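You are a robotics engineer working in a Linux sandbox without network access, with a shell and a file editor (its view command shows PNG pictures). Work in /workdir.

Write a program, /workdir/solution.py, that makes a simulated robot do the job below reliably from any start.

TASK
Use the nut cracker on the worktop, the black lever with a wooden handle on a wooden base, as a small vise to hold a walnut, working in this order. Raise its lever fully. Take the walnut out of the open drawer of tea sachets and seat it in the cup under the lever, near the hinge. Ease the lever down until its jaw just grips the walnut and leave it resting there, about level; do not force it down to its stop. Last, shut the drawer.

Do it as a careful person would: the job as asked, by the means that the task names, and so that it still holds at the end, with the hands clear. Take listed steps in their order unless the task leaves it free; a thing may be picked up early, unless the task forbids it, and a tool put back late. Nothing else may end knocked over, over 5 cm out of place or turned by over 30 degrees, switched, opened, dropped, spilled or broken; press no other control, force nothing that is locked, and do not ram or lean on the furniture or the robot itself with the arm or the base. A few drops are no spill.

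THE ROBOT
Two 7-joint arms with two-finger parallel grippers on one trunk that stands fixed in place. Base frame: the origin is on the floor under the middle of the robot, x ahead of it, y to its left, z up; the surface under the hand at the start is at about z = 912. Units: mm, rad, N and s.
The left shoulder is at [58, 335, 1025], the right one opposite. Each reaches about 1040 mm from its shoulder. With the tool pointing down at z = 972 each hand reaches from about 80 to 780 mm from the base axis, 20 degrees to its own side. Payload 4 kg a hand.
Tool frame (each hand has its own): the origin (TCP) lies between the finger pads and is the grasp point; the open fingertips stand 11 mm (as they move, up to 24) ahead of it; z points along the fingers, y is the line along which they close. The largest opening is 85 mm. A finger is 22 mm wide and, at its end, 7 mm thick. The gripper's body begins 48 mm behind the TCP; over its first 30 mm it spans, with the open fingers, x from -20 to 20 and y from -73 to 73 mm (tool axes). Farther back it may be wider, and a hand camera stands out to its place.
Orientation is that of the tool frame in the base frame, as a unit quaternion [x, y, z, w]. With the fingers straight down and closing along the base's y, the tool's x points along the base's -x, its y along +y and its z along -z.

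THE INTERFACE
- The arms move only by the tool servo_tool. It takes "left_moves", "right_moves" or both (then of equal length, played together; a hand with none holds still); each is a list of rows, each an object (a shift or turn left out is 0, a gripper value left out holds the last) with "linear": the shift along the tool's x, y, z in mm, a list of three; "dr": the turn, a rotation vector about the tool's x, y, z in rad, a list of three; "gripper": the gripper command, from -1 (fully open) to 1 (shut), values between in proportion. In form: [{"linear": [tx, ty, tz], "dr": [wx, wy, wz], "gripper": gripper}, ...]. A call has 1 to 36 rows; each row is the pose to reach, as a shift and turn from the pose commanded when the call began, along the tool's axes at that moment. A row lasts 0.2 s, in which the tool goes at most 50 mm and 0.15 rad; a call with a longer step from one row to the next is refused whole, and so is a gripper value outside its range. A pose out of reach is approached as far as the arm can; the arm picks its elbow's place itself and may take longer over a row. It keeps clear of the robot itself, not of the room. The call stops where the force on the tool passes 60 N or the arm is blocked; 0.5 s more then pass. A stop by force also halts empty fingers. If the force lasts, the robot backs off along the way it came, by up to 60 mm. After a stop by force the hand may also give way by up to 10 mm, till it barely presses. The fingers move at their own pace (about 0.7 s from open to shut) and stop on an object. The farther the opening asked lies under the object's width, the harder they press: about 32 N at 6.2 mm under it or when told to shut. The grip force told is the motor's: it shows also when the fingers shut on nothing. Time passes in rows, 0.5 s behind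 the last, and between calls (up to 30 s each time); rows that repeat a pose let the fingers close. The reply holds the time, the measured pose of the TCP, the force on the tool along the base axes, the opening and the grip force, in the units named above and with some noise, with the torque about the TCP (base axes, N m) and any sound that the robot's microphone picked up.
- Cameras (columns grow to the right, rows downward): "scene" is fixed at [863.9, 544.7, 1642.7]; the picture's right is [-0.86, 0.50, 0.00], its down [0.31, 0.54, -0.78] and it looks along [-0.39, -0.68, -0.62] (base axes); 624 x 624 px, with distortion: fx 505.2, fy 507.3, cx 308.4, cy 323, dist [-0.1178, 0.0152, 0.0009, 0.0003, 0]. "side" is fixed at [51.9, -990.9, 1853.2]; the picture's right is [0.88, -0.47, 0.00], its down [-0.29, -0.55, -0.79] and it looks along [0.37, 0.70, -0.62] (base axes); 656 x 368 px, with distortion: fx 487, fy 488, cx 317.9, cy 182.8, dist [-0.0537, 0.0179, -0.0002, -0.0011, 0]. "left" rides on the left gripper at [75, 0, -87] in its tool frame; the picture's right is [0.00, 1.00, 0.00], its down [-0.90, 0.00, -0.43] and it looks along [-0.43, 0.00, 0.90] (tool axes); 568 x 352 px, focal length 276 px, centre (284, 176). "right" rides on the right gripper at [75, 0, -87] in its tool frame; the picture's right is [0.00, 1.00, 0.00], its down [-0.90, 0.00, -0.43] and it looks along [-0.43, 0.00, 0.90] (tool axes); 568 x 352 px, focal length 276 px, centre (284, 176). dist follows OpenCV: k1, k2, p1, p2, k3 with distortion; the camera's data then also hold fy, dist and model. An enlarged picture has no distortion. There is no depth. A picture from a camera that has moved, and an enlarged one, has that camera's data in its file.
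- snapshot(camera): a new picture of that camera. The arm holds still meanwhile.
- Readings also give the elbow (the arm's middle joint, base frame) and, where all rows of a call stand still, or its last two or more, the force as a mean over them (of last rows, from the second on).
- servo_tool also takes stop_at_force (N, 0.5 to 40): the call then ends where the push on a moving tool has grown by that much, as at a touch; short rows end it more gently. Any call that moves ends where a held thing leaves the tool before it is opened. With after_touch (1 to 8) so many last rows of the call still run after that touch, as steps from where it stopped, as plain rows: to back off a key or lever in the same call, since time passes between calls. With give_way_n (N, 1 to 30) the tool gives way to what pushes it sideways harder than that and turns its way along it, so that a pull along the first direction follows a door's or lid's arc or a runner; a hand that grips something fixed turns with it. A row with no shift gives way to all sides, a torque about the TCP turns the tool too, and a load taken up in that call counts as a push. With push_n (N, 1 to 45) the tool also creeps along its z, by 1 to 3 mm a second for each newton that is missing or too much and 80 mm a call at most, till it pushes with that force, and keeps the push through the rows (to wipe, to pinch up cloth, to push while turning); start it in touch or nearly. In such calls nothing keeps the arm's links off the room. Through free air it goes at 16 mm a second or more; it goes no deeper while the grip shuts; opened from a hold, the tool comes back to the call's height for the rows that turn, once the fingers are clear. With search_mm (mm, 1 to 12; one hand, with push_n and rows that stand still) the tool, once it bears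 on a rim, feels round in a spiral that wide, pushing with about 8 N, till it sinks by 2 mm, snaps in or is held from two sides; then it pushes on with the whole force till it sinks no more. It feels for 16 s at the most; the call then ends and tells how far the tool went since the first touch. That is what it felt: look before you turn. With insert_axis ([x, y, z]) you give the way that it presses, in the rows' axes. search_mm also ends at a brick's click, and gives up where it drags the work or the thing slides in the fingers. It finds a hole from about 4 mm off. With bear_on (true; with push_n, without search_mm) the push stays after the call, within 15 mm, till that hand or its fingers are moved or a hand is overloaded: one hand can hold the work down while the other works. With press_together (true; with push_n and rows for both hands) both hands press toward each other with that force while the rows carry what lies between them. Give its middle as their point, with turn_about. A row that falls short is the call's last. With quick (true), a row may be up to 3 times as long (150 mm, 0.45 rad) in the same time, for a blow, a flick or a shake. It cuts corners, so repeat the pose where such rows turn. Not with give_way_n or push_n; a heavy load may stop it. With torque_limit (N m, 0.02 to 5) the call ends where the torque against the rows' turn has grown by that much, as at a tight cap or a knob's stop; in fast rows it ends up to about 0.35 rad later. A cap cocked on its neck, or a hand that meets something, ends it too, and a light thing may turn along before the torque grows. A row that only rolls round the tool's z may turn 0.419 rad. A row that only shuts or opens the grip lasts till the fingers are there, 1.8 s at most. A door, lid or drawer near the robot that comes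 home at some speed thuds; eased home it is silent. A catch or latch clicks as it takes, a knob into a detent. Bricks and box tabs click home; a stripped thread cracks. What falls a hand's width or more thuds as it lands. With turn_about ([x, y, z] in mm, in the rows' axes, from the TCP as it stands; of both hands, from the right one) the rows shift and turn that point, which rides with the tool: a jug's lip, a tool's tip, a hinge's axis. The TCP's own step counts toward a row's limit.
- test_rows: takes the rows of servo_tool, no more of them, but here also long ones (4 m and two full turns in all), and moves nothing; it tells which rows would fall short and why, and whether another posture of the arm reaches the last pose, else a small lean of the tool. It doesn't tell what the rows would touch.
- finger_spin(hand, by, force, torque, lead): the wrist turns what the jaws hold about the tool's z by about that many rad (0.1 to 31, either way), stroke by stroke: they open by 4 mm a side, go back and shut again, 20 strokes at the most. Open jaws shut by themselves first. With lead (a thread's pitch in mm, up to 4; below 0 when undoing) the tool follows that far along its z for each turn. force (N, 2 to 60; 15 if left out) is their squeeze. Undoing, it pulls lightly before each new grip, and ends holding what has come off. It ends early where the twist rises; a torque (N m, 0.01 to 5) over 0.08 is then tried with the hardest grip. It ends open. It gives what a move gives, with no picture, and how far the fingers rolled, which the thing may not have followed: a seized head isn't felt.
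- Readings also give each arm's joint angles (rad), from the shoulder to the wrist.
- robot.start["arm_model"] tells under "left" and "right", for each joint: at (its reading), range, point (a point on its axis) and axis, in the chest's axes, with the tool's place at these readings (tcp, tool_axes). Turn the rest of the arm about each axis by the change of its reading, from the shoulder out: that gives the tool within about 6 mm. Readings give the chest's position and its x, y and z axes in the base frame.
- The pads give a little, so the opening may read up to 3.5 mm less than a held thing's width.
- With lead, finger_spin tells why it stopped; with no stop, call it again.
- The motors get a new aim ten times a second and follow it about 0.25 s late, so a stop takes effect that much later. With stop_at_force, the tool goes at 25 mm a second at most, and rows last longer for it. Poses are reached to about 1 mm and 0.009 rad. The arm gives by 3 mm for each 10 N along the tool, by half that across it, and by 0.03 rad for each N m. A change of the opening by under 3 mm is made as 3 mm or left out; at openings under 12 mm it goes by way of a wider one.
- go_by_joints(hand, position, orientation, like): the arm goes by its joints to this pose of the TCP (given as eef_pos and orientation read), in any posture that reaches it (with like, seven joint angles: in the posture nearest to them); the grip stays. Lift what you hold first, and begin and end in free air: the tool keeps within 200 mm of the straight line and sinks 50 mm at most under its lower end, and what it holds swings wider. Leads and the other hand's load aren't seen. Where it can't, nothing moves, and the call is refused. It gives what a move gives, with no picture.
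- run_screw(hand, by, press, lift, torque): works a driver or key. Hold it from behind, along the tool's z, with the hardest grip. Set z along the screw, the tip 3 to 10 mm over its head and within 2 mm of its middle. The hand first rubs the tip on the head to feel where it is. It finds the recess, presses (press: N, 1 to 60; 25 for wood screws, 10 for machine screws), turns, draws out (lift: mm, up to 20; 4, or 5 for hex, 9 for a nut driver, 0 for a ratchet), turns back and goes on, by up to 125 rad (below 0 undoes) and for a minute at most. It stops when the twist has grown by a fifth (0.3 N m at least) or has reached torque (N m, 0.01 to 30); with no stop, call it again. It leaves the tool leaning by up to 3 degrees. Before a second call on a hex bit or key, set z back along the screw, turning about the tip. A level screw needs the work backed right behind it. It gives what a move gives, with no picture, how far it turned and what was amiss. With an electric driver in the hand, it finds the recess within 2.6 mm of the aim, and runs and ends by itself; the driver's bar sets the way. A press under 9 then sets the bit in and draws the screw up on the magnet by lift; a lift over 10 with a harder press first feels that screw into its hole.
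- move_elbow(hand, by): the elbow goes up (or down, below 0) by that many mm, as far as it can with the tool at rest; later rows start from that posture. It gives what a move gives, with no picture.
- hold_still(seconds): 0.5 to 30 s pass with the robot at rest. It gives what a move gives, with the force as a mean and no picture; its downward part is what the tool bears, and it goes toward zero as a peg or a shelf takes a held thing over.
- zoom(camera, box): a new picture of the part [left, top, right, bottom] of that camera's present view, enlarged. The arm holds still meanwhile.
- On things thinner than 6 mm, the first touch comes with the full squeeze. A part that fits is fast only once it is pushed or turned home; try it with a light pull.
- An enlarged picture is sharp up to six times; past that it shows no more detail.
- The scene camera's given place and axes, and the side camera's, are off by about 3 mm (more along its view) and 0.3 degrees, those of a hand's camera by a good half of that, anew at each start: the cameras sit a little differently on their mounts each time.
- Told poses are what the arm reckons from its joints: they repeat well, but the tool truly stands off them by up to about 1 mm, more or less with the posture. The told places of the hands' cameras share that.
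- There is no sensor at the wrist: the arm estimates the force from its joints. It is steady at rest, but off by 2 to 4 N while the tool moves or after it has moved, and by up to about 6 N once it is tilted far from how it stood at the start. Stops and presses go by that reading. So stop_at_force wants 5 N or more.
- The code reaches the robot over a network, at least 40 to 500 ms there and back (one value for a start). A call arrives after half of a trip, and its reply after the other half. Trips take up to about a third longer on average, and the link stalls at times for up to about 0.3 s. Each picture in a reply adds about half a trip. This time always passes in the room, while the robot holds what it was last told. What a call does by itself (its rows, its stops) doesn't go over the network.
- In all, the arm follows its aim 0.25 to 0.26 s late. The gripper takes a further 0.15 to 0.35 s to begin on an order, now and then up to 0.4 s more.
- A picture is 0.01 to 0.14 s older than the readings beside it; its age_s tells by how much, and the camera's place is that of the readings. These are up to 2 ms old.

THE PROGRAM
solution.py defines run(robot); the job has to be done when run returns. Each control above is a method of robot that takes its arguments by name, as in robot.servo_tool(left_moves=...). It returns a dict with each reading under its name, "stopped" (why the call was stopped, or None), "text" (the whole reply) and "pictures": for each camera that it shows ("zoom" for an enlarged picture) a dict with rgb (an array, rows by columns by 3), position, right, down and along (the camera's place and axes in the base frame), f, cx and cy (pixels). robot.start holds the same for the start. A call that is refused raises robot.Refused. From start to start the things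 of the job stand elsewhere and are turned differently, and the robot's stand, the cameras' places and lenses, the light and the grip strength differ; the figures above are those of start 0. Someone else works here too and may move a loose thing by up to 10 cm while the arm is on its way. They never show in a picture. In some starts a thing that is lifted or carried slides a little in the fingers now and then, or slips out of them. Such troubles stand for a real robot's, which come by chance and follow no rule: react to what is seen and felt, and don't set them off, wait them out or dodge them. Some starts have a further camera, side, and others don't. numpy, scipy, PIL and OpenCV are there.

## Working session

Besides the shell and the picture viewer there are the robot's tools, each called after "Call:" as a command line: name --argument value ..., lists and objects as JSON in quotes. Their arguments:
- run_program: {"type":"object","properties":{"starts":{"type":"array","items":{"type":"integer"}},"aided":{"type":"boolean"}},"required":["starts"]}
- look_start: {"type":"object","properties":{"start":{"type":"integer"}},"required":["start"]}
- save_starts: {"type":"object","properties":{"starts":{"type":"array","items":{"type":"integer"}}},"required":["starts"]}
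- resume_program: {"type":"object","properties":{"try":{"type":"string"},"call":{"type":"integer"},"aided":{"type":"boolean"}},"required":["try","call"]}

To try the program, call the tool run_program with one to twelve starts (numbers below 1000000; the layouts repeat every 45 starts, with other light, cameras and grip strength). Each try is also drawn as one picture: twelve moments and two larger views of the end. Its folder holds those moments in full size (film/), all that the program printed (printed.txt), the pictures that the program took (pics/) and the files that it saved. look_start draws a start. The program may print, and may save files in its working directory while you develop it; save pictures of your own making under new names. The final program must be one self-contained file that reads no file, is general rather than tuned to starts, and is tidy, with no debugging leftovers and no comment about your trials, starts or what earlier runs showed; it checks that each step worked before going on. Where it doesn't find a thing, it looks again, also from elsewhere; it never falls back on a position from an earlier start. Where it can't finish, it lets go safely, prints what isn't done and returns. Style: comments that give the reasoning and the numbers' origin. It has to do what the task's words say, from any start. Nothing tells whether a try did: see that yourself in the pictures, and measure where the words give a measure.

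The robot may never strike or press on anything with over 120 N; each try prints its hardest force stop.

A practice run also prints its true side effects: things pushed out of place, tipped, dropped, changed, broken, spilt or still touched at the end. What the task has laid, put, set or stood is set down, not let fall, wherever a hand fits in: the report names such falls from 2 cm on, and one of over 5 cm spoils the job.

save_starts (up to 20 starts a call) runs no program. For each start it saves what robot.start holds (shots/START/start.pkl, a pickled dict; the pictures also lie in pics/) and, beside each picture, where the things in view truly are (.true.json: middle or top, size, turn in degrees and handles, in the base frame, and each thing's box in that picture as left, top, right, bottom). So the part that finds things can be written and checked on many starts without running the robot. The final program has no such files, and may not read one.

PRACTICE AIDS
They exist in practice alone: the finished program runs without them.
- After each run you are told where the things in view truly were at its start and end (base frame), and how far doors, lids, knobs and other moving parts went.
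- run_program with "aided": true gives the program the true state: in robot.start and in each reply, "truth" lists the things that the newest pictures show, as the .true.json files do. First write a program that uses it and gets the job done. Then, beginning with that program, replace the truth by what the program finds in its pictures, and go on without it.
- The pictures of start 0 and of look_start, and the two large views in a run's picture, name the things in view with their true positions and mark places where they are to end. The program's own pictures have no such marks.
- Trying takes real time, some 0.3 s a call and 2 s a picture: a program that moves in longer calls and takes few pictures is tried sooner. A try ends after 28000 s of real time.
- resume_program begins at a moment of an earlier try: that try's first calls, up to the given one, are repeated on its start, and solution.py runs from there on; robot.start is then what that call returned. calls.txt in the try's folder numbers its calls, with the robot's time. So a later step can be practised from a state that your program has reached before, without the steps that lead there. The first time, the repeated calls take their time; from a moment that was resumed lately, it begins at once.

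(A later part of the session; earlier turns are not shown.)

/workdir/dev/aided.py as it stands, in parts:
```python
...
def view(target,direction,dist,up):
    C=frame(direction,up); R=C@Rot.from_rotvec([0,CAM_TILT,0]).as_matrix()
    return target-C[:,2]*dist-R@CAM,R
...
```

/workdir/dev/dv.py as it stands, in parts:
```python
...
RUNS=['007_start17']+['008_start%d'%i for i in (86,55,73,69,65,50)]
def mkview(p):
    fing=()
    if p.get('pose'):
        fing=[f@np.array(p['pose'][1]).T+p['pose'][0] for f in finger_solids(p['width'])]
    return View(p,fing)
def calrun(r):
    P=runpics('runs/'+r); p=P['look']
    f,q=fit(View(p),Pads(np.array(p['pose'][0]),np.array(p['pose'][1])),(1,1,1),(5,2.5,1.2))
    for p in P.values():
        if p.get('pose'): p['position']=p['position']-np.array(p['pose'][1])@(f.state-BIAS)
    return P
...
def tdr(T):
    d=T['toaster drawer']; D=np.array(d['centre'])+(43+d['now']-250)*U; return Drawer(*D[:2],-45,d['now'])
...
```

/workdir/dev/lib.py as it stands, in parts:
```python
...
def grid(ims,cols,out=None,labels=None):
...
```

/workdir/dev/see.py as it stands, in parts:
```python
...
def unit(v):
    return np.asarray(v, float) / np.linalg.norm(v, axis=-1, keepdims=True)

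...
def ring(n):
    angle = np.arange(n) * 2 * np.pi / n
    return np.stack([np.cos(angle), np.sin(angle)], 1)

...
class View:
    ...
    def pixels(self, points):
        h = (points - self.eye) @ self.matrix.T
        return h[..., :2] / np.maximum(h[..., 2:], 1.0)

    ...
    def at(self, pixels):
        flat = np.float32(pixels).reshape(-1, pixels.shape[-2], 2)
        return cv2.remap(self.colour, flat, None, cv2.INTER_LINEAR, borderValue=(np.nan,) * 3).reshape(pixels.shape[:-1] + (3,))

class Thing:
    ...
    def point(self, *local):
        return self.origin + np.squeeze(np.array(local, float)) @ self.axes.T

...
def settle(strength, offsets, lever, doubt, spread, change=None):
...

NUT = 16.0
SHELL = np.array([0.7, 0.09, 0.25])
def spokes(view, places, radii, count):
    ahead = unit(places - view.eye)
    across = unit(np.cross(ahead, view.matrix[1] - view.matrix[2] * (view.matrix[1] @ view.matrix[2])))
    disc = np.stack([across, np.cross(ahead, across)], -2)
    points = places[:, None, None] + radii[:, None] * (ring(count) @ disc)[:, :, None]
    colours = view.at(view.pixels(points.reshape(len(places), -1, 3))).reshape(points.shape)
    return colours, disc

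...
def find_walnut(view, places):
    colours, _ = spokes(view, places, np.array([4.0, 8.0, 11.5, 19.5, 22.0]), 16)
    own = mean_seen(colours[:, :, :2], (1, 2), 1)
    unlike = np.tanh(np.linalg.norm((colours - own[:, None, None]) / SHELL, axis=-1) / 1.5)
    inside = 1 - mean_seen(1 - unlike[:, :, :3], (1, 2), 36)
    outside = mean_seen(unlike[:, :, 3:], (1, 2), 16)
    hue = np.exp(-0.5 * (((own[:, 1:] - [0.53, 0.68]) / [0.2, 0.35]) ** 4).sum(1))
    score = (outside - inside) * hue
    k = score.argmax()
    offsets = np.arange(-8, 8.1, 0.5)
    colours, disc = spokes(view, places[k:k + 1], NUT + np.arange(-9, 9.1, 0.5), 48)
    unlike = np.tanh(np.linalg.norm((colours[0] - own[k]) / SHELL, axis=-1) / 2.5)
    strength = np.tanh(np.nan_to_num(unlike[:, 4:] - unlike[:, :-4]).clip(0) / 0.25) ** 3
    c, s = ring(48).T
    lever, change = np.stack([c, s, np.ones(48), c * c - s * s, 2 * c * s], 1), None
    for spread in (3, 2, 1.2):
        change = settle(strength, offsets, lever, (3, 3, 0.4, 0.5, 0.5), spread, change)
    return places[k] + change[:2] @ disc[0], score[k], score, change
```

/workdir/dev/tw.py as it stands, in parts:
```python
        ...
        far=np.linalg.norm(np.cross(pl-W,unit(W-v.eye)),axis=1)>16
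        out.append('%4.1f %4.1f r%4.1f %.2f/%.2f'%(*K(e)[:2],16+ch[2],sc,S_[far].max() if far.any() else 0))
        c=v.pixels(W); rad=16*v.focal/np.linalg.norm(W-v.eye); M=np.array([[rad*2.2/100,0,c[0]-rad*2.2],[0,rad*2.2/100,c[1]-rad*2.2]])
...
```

View /workdir/dev/o.png

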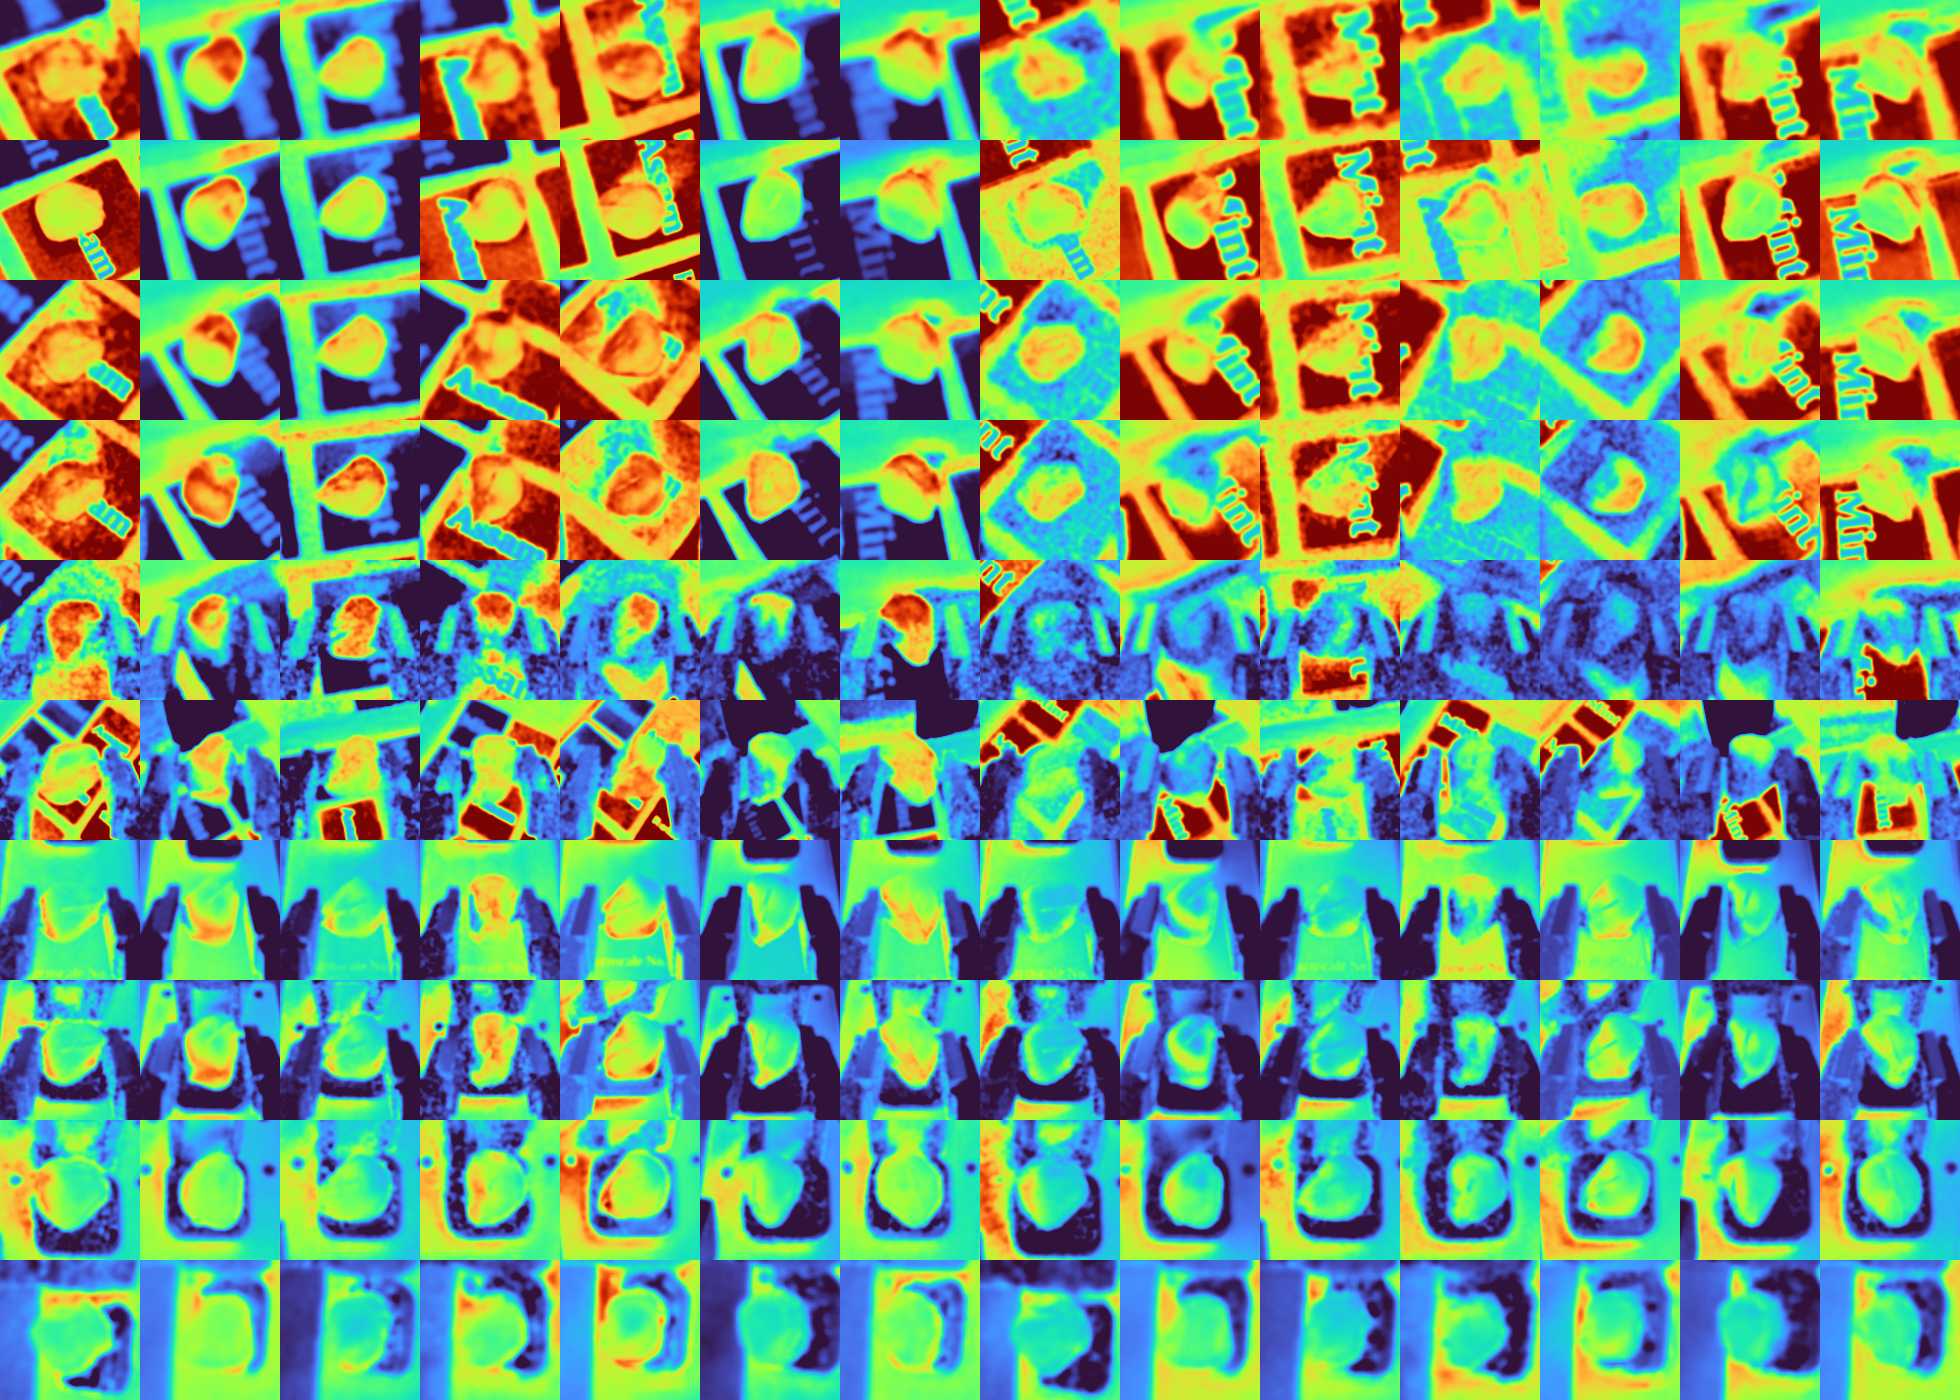

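```bash
cd /workdir; python3 - <<'E'
s=open('dev/see.py').read()
i=s.index("NUT = 16.0")
s=s[:i]+'''NUT = 15.5
def shell_likeness(colour):
    light, red = colour[..., 0], colour[..., 1]
    return 0.6 * light - 4 * (0.48 - red).clip(0) - 1.2 * (red - 0.75).clip(0)

def spokes(view, places, radii, count):
    ahead = unit(places - view.eye)
    across = unit(np.cross(ahead, view.matrix[1] - view.matrix[2] * (view.matrix[1] @ view.matrix[2])))
    disc = np.stack([across, np.cross(ahead, across)], -2)
    points = places[:, None, None] + radii[:, None] * (ring(count) @ disc)[:, :, None]
    colours = view.at(view.pixels(points.reshape(len(places), -1, 3))).reshape(points.shape)
    return shell_likeness(colours), disc

def mean_seen(values, axis, least):
    seen = np.isfinite(values)
    return np.where(seen, values, 0).sum(axis) / np.maximum(seen.sum(axis), least)

def find_walnut(view, places):
    like, _ = spokes(view, places, np.array([3.0, 7.0, 11.0, 18.5, 21.0]), 24)
    inside = np.minimum(like[..., :2].mean(-1), like[..., 1:3].mean(-1))
    score = mean_seen(np.tanh((inside - like[..., 3:].mean(-1)) / 0.35), 1, 12)
    k = score.argmax()
    offsets = np.arange(-8, 8.1, 0.5)
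    like, disc = spokes(view, places[k:k + 1], NUT + np.arange(-9, 9.1, 0.5), 48)
    strength = np.tanh(np.nan_to_num(like[0, :, :-4] - like[0, :, 4:]).clip(0) / 0.4) ** 2
    c, s = ring(48).T
    lever, change = np.stack([c, s, np.ones(48), c * c - s * s, 2 * c * s], 1), None
    for spread in (3, 2, 1.5):
        change = settle(strength, offsets, lever, (3, 3, 0.15, 0.3, 0.3), spread, change)
    return places[k] + change[:2] @ disc[0], score[k], score, change
'''
open('dev/see.py','w').write(s)
E
sed -i 's/16+ch\[2\]/NUT+ch[2]/g' dev/tw.py; python3 dev/tw.py drawer,drawerz,prewal,nearwal,over,placed,side80b
```

```text
drawer   -0.7 -0.6 r15.5 0.90/0.87| 1.7 -1.0 r15.4 0.88/0.86| 2.8  0.3 r15.6 0.97/0.83|57.0 41.4 r15.5 0.85/0.85|17.5 74.7 r14.6 0.81/0.81| 1.0  1.3 r15.6 0.98/0.85| 2.2  0.2 r15.5 0.95/0.83
drawerz  -0.7 -0.8 r15.5 0.92/0.73| 1.7 -0.7 r15.4 0.95/0.81| 2.9 -0.6 r15.5 0.99/0.84| 0.2 -2.3 r15.1 0.90/0.84| 2.9 -0.1 r15.5 0.84/0.81| 0.9  1.0 r15.4 0.99/0.80| 2.1  0.1 r15.6 0.94/0.83
prewal   -0.4 -0.3 r15.5 0.94/0.93| 0.5 -1.7 r15.0 0.89/0.70| 2.9  0.5 r15.6 0.97/0.90|-22.7 48.4 r14.8 0.88/0.88| 4.3 -0.4 r15.3 0.92/0.87| 1.3  0.9 r15.4 0.92/0.57|-0.9  0.5 r15.3 0.93/0.93
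nearwal   0.8 -0.0 r15.5 0.90/0.83| 0.8  0.7 r15.8 0.71/0.68| 3.2  0.6 r15.6 0.93/0.82|-16.8 47.0 r15.1 0.85/0.85| 4.2 -0.8 r15.4 0.89/0.83| 1.3  1.7 r15.2 0.85/0.74|-0.3  0.7 r15.2 0.83/0.83
over      0.6 -1.2 r15.0 1.00/0.18|-0.5 -0.1 r15.0 1.00/0.48| 1.1 -5.5 r15.5 0.96/0.29| 3.4 -5.5 r15.4 0.85/0.39| 1.3 -3.3 r15.5 1.00/-0.15| 3.3 -4.7 r15.2 0.93/0.62| 0.8 -4.1 r15.4 0.91/0.57
placed   -0.5 -1.1 r16.0 1.00/0.83|-0.2 -1.2 r15.9 1.00/0.80| 0.1 -3.6 r15.8 0.99/0.84| 1.4 -1.6 r15.9 1.00/0.88| 1.8 -4.0 r15.6 1.00/0.93| 1.8 -0.0 r15.6 0.97/0.81| 1.2  0.3 r15.9 1.00/0.87
side80b  -3.5 -0.3 r16.0 0.92/0.63|-2.7 -0.8 r16.1 0.76/0.68| 0.8 -1.2 r15.9 0.86/0.76|-1.2  1.0 r16.1 0.90/0.72| 2.0 -0.5 r15.7 0.97/0.65| 2.1 -0.4 r15.9 0.89/0.68| 0.3  1.3 r15.8 0.86/0.67
0.05204916000366211
```

View /workdir/dev/o.png

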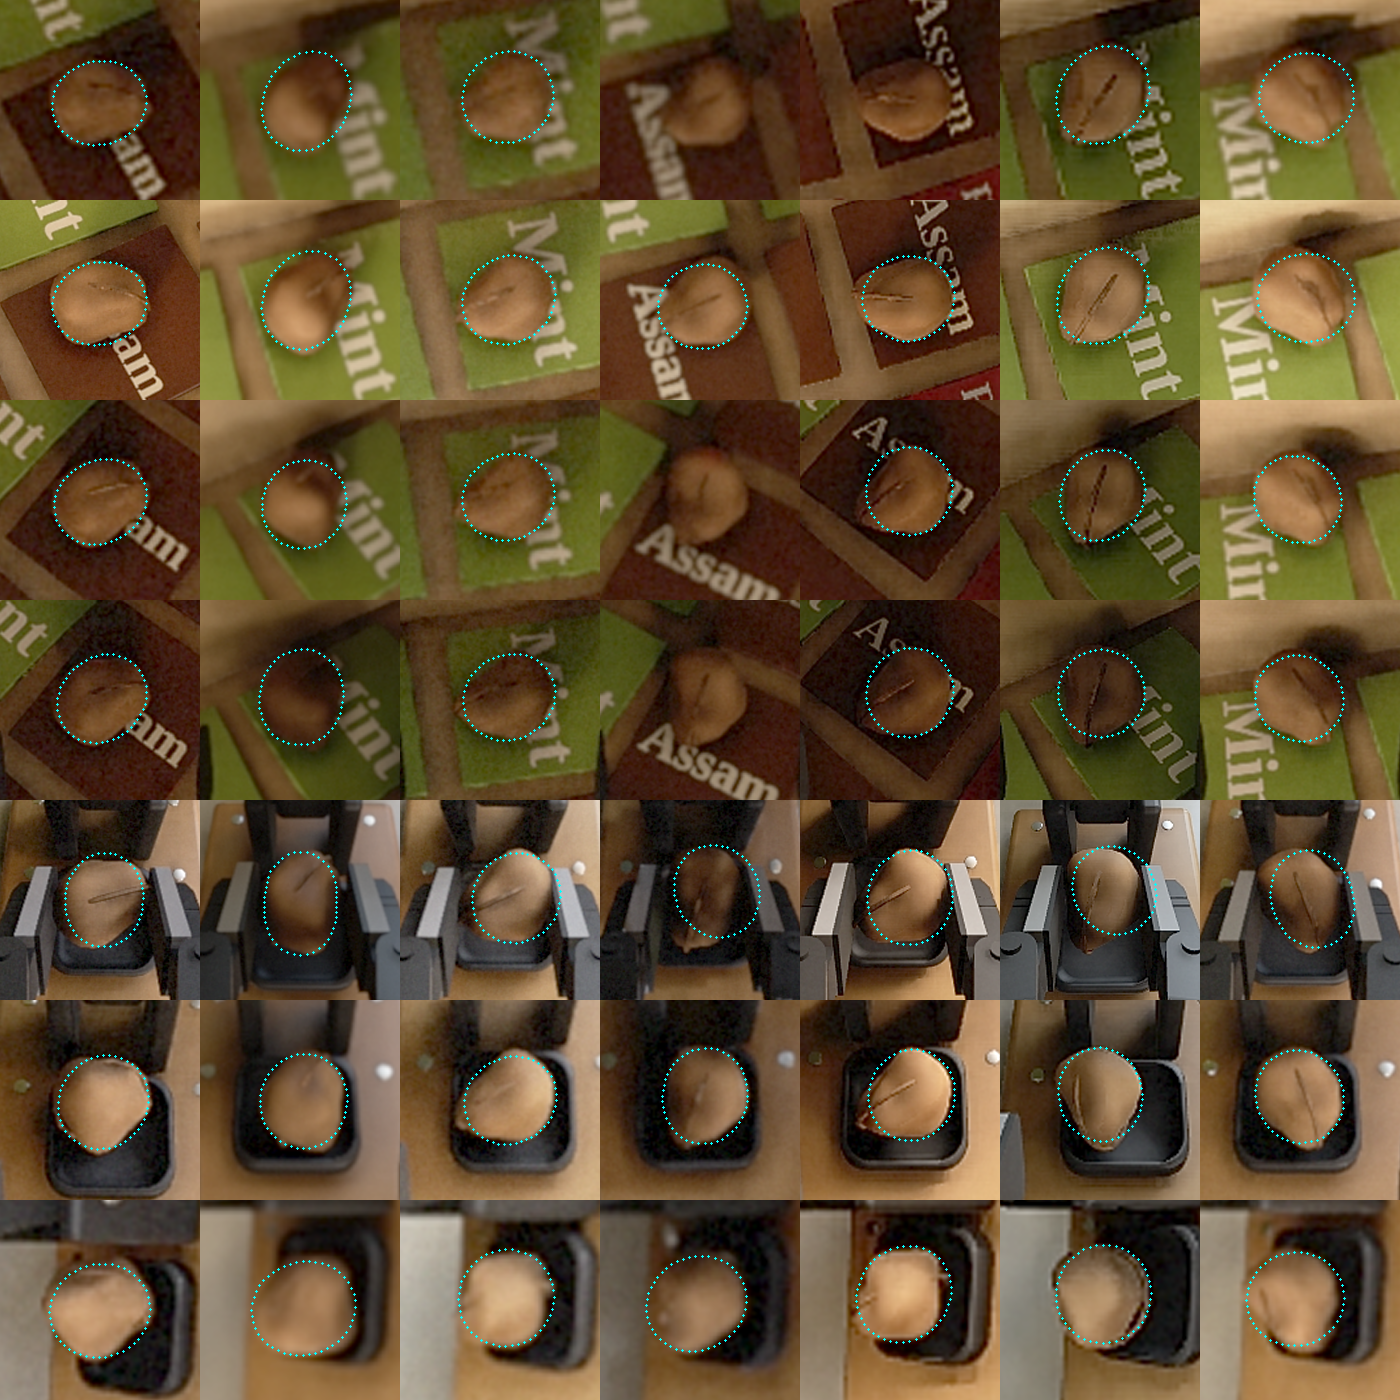

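```bash
cd /workdir; cat > dev/t3.py <<'E'
from dv import *
PP=[calrun(r) for r in RUNS]; ims=[]
for P in PP:
    for t in sys.argv[1].split(','):
        p=P[t]; v=mkview(p); T=p['truth']; W=np.array(T['walnut']['centre'])
        d=tdr(T); g=np.stack(np.meshgrid(np.arange(-190,60,3.),np.arange(-99,100,3.),[W[2]-912]),-1).reshape(-1,3); pl=d.point(g)
        w,sc,S_,ch=find_walnut(v,pl)
        L=shell_likeness(v.colour); L=np.nan_to_num(L-np.nanmax(L),nan=-9); im=np.repeat((np.clip(1+L/2.5,0,1)*255).astype(np.uint8)[...,None],3,2)
        S_=S_.copy()
        for n in range(4):
            k=S_.argmax(); q=v.pixels(pl[k]); rad=16*v.focal/np.linalg.norm(W-v.eye)
            cv2.circle(im,tuple(q.astype(int)),int(rad),(255,0,0),1); cv2.putText(im,'%.2f'%S_[k],tuple((q+[rad,0]).astype(int)),0,0.5,(255,255,0),1); S_[np.linalg.norm(pl-pl[k],axis=1)<20]=-1
        ims.append(im)
grid(ims,3,'dev/o.png')
E
python3 dev/t3.py drawerz,prewal
```

```text
(no output)
```

View /workdir/dev/o.png

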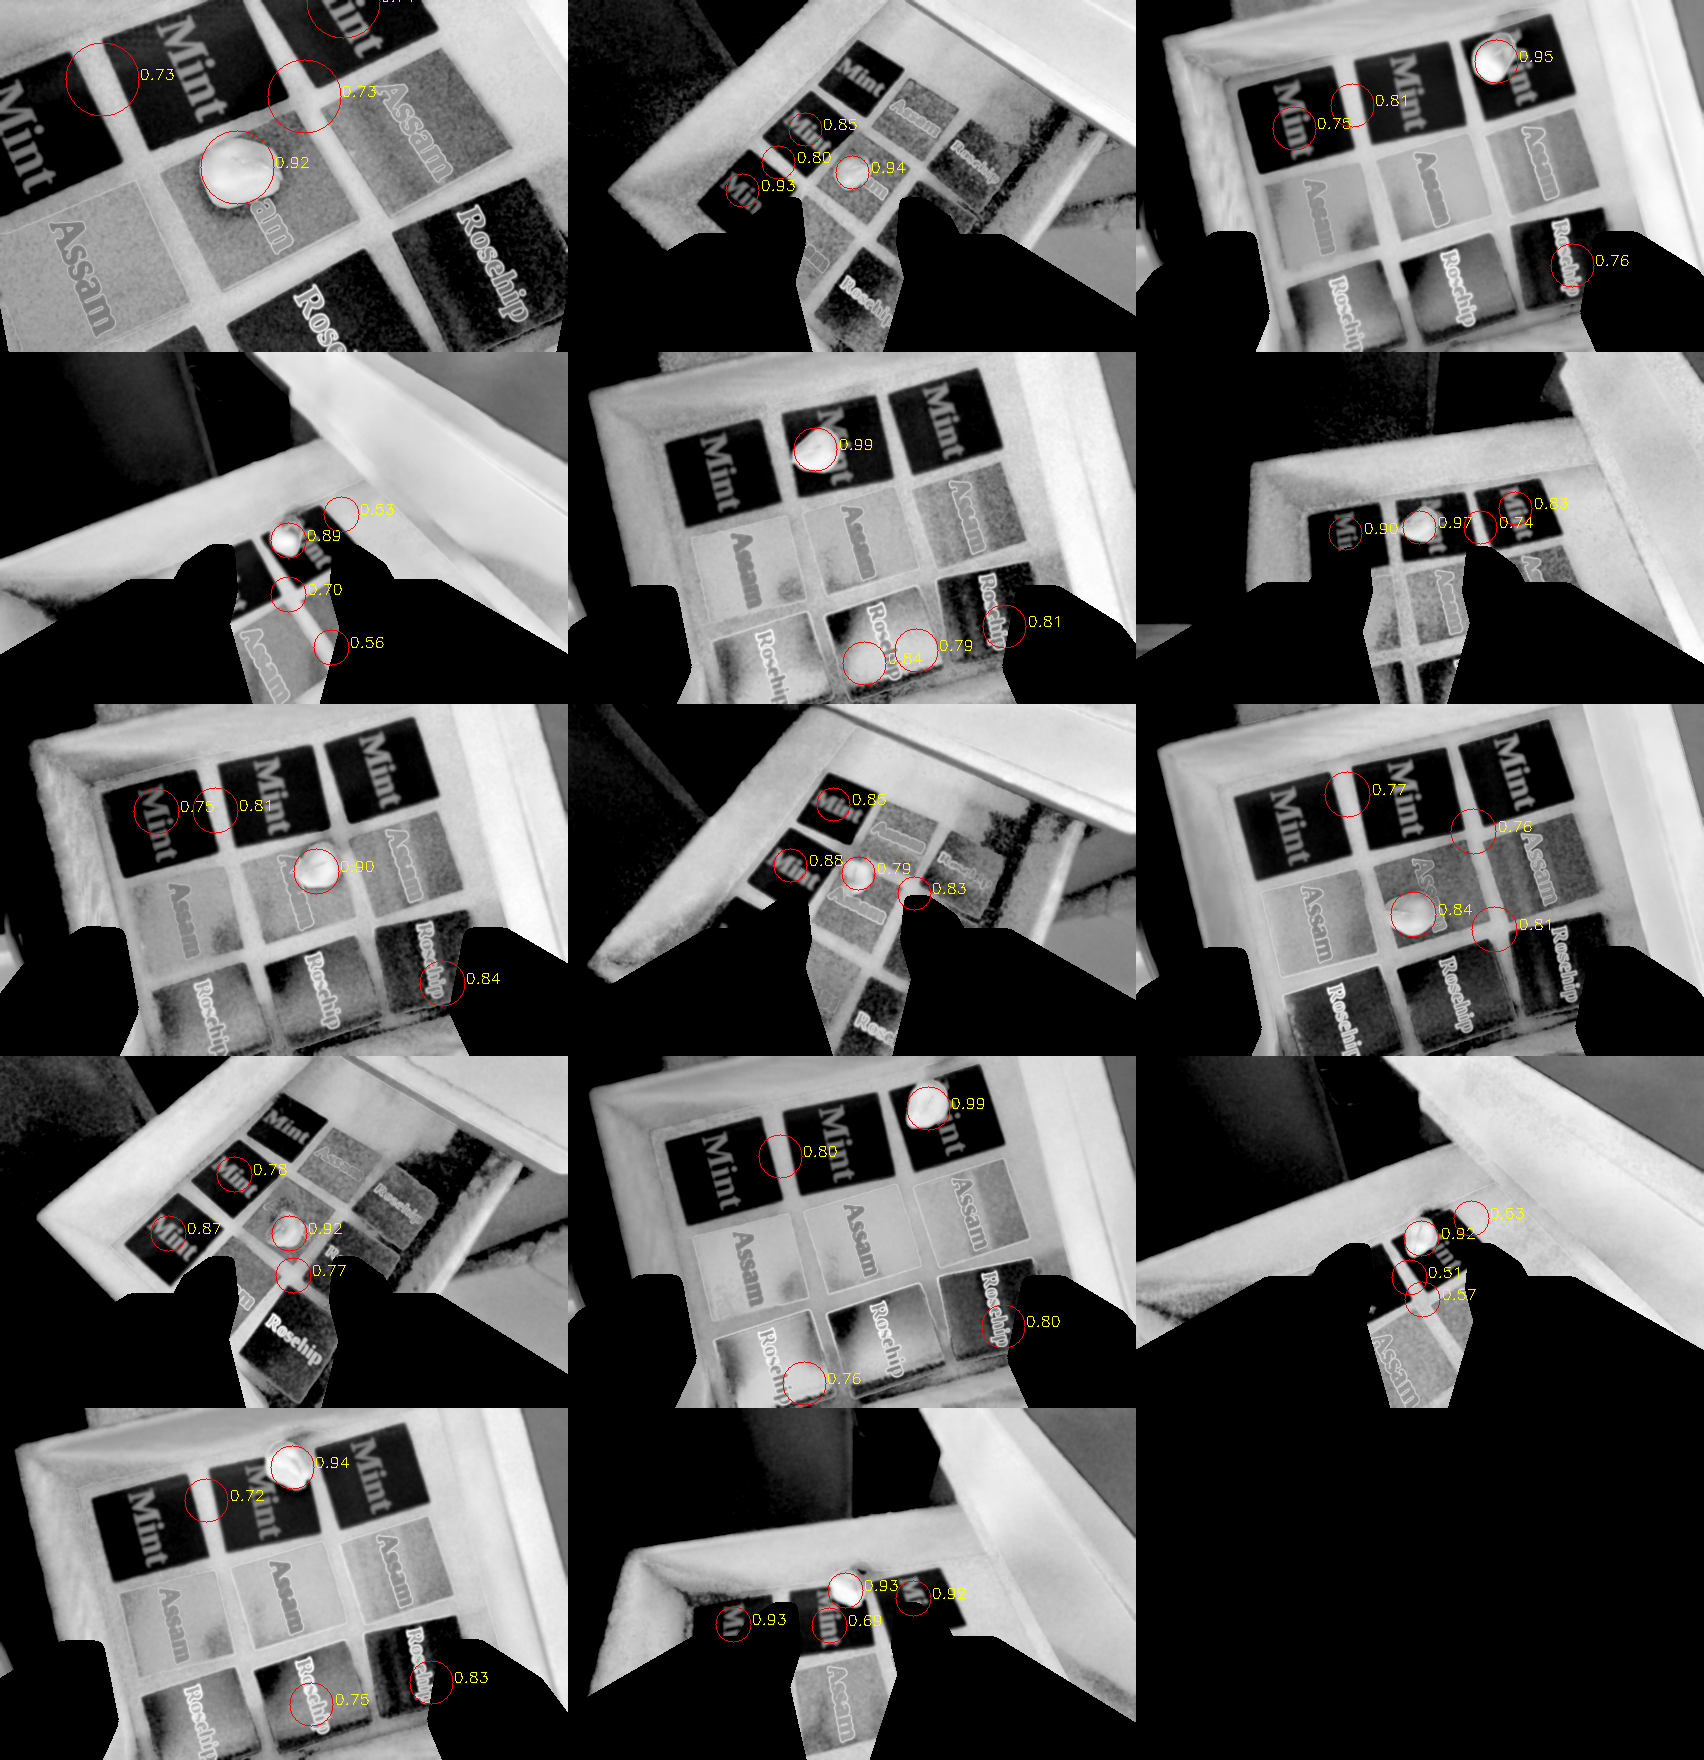

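```bash
cd /workdir; python3 - <<'E'
s=open('dev/see.py').read()
s=s.replace('''    light, red = colour[..., 0], colour[..., 1]
    return 0.6 * light - 4 * (0.48 - red).clip(0) - 1.2 * (red - 0.75).clip(0)
''','''    light, red, yellow = np.moveaxis(colour, -1, 0)
    return 0.6 * light - 4 * (0.48 - red).clip(0) - 1.2 * (red - 0.75).clip(0) - 1.5 * (red - yellow - 0.15).clip(0)
''')
s=s.replace("    return shell_likeness(colours), disc","    return colours, disc")
i=s.index("    like, _ = spokes("); j=s.index("    k = score.argmax()")
s=s[:i]+'''    colours, _ = spokes(view, places, np.array([4.0, 8.0, 11.0, 18.5, 21.0]), 24)
    like, (_, red, yellow) = shell_likeness(colours), np.moveaxis(colours[:, :, :3], -1, 0)
    inside = np.sort(like[..., :3].reshape(len(places), -1))[:, 12, None]
    brown = np.where(np.isfinite(red), (red > 0.27) & (yellow > 0.25) & (red - yellow < 0.4), np.nan)
    score = mean_seen(np.tanh((inside - like[..., 3:].mean(-1)) / 0.2), 1, 14) * mean_seen(brown, (1, 2), 54) ** 2
'''+s[j:]
s=s.replace('''    like, disc = spokes(view, places[k:k + 1], NUT + np.arange(-9, 9.1, 0.5), 48)
''','''    colours, disc = spokes(view, places[k:k + 1], NUT + np.arange(-9, 9.1, 0.5), 48)
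    like = shell_likeness(colours)
''')
open('dev/see.py','w').write(s)
E
python3 dev/tw.py drawer,drawerz,prewal,nearwal,over,placed,side80b
```

```text
drawer   -1.0 -1.0 r15.7 0.97/0.55| 0.7 -2.1 r15.2 0.84/0.63| 2.6  0.2 r15.7 0.99/0.65| 0.2 -3.2 r15.2 0.91/0.60| 8.1 -4.8 r15.3 0.75/0.47| 0.9  1.3 r15.6 0.99/0.59| 1.8 -0.0 r15.5 0.97/0.67
drawerz  -1.0 -0.4 r15.5 0.93/0.52| 2.2 -0.7 r15.5 0.94/0.61| 2.9 -0.6 r15.5 1.00/0.58| 0.2 -2.3 r15.2 0.94/0.55| 3.1 -0.1 r15.4 0.78/0.52| 0.9  0.7 r15.4 1.00/0.65| 1.6  0.4 r15.6 0.97/0.59
prewal   -0.5 -0.5 r15.6 0.98/0.55| 0.6 -1.7 r15.1 0.78/0.44| 2.9  0.5 r15.6 0.98/0.53| 1.3 -1.1 r15.2 0.82/0.55| 4.4 -0.9 r15.2 0.99/0.52| 1.1  0.6 r15.3 0.91/0.45|-0.9  0.3 r15.3 0.91/0.58
nearwal   0.1 -0.2 r15.3 0.94/0.41| 0.9  0.7 r15.8 0.49/0.38| 3.3  0.5 r15.5 0.91/0.28| 0.9 -1.0 r15.3 0.81/0.52| 4.0 -0.6 r15.2 0.73/0.52| 1.7  0.8 r15.4 0.76/0.35|-0.8  0.3 r15.2 0.62/0.42
over      0.7 -0.8 r15.1 0.93/-0.03| 0.3  0.1 r15.0 0.83/0.05| 1.2 -5.0 r15.5 0.85/0.14| 2.9 -6.2 r15.6 0.63/0.05| 1.3 -3.3 r15.4 0.86/-0.13| 3.3 -4.7 r15.2 0.74/0.21|11.9 -3.5 r15.6 0.86/0.28
placed   -0.3 -0.5 r16.1 1.00/0.71|-0.4 -1.1 r15.9 1.00/0.72| 0.1 -3.5 r15.8 1.00/0.62| 1.5 -1.4 r15.9 0.99/0.73| 1.7 -3.9 r15.6 1.00/0.88| 1.9 -0.3 r15.6 0.99/0.55| 1.2  0.3 r15.9 1.00/0.70
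side80b  -3.5 -0.3 r16.0 0.95/0.57|-1.9 -0.6 r16.2 0.74/0.71| 0.8 -1.2 r15.9 0.83/0.43|-1.4  0.9 r16.1 0.91/0.72| 2.1 -0.2 r15.7 0.97/0.55| 2.1 -0.4 r15.9 0.85/0.61| 0.3  1.3 r15.8 0.82/0.67
0.06320786476135254
```

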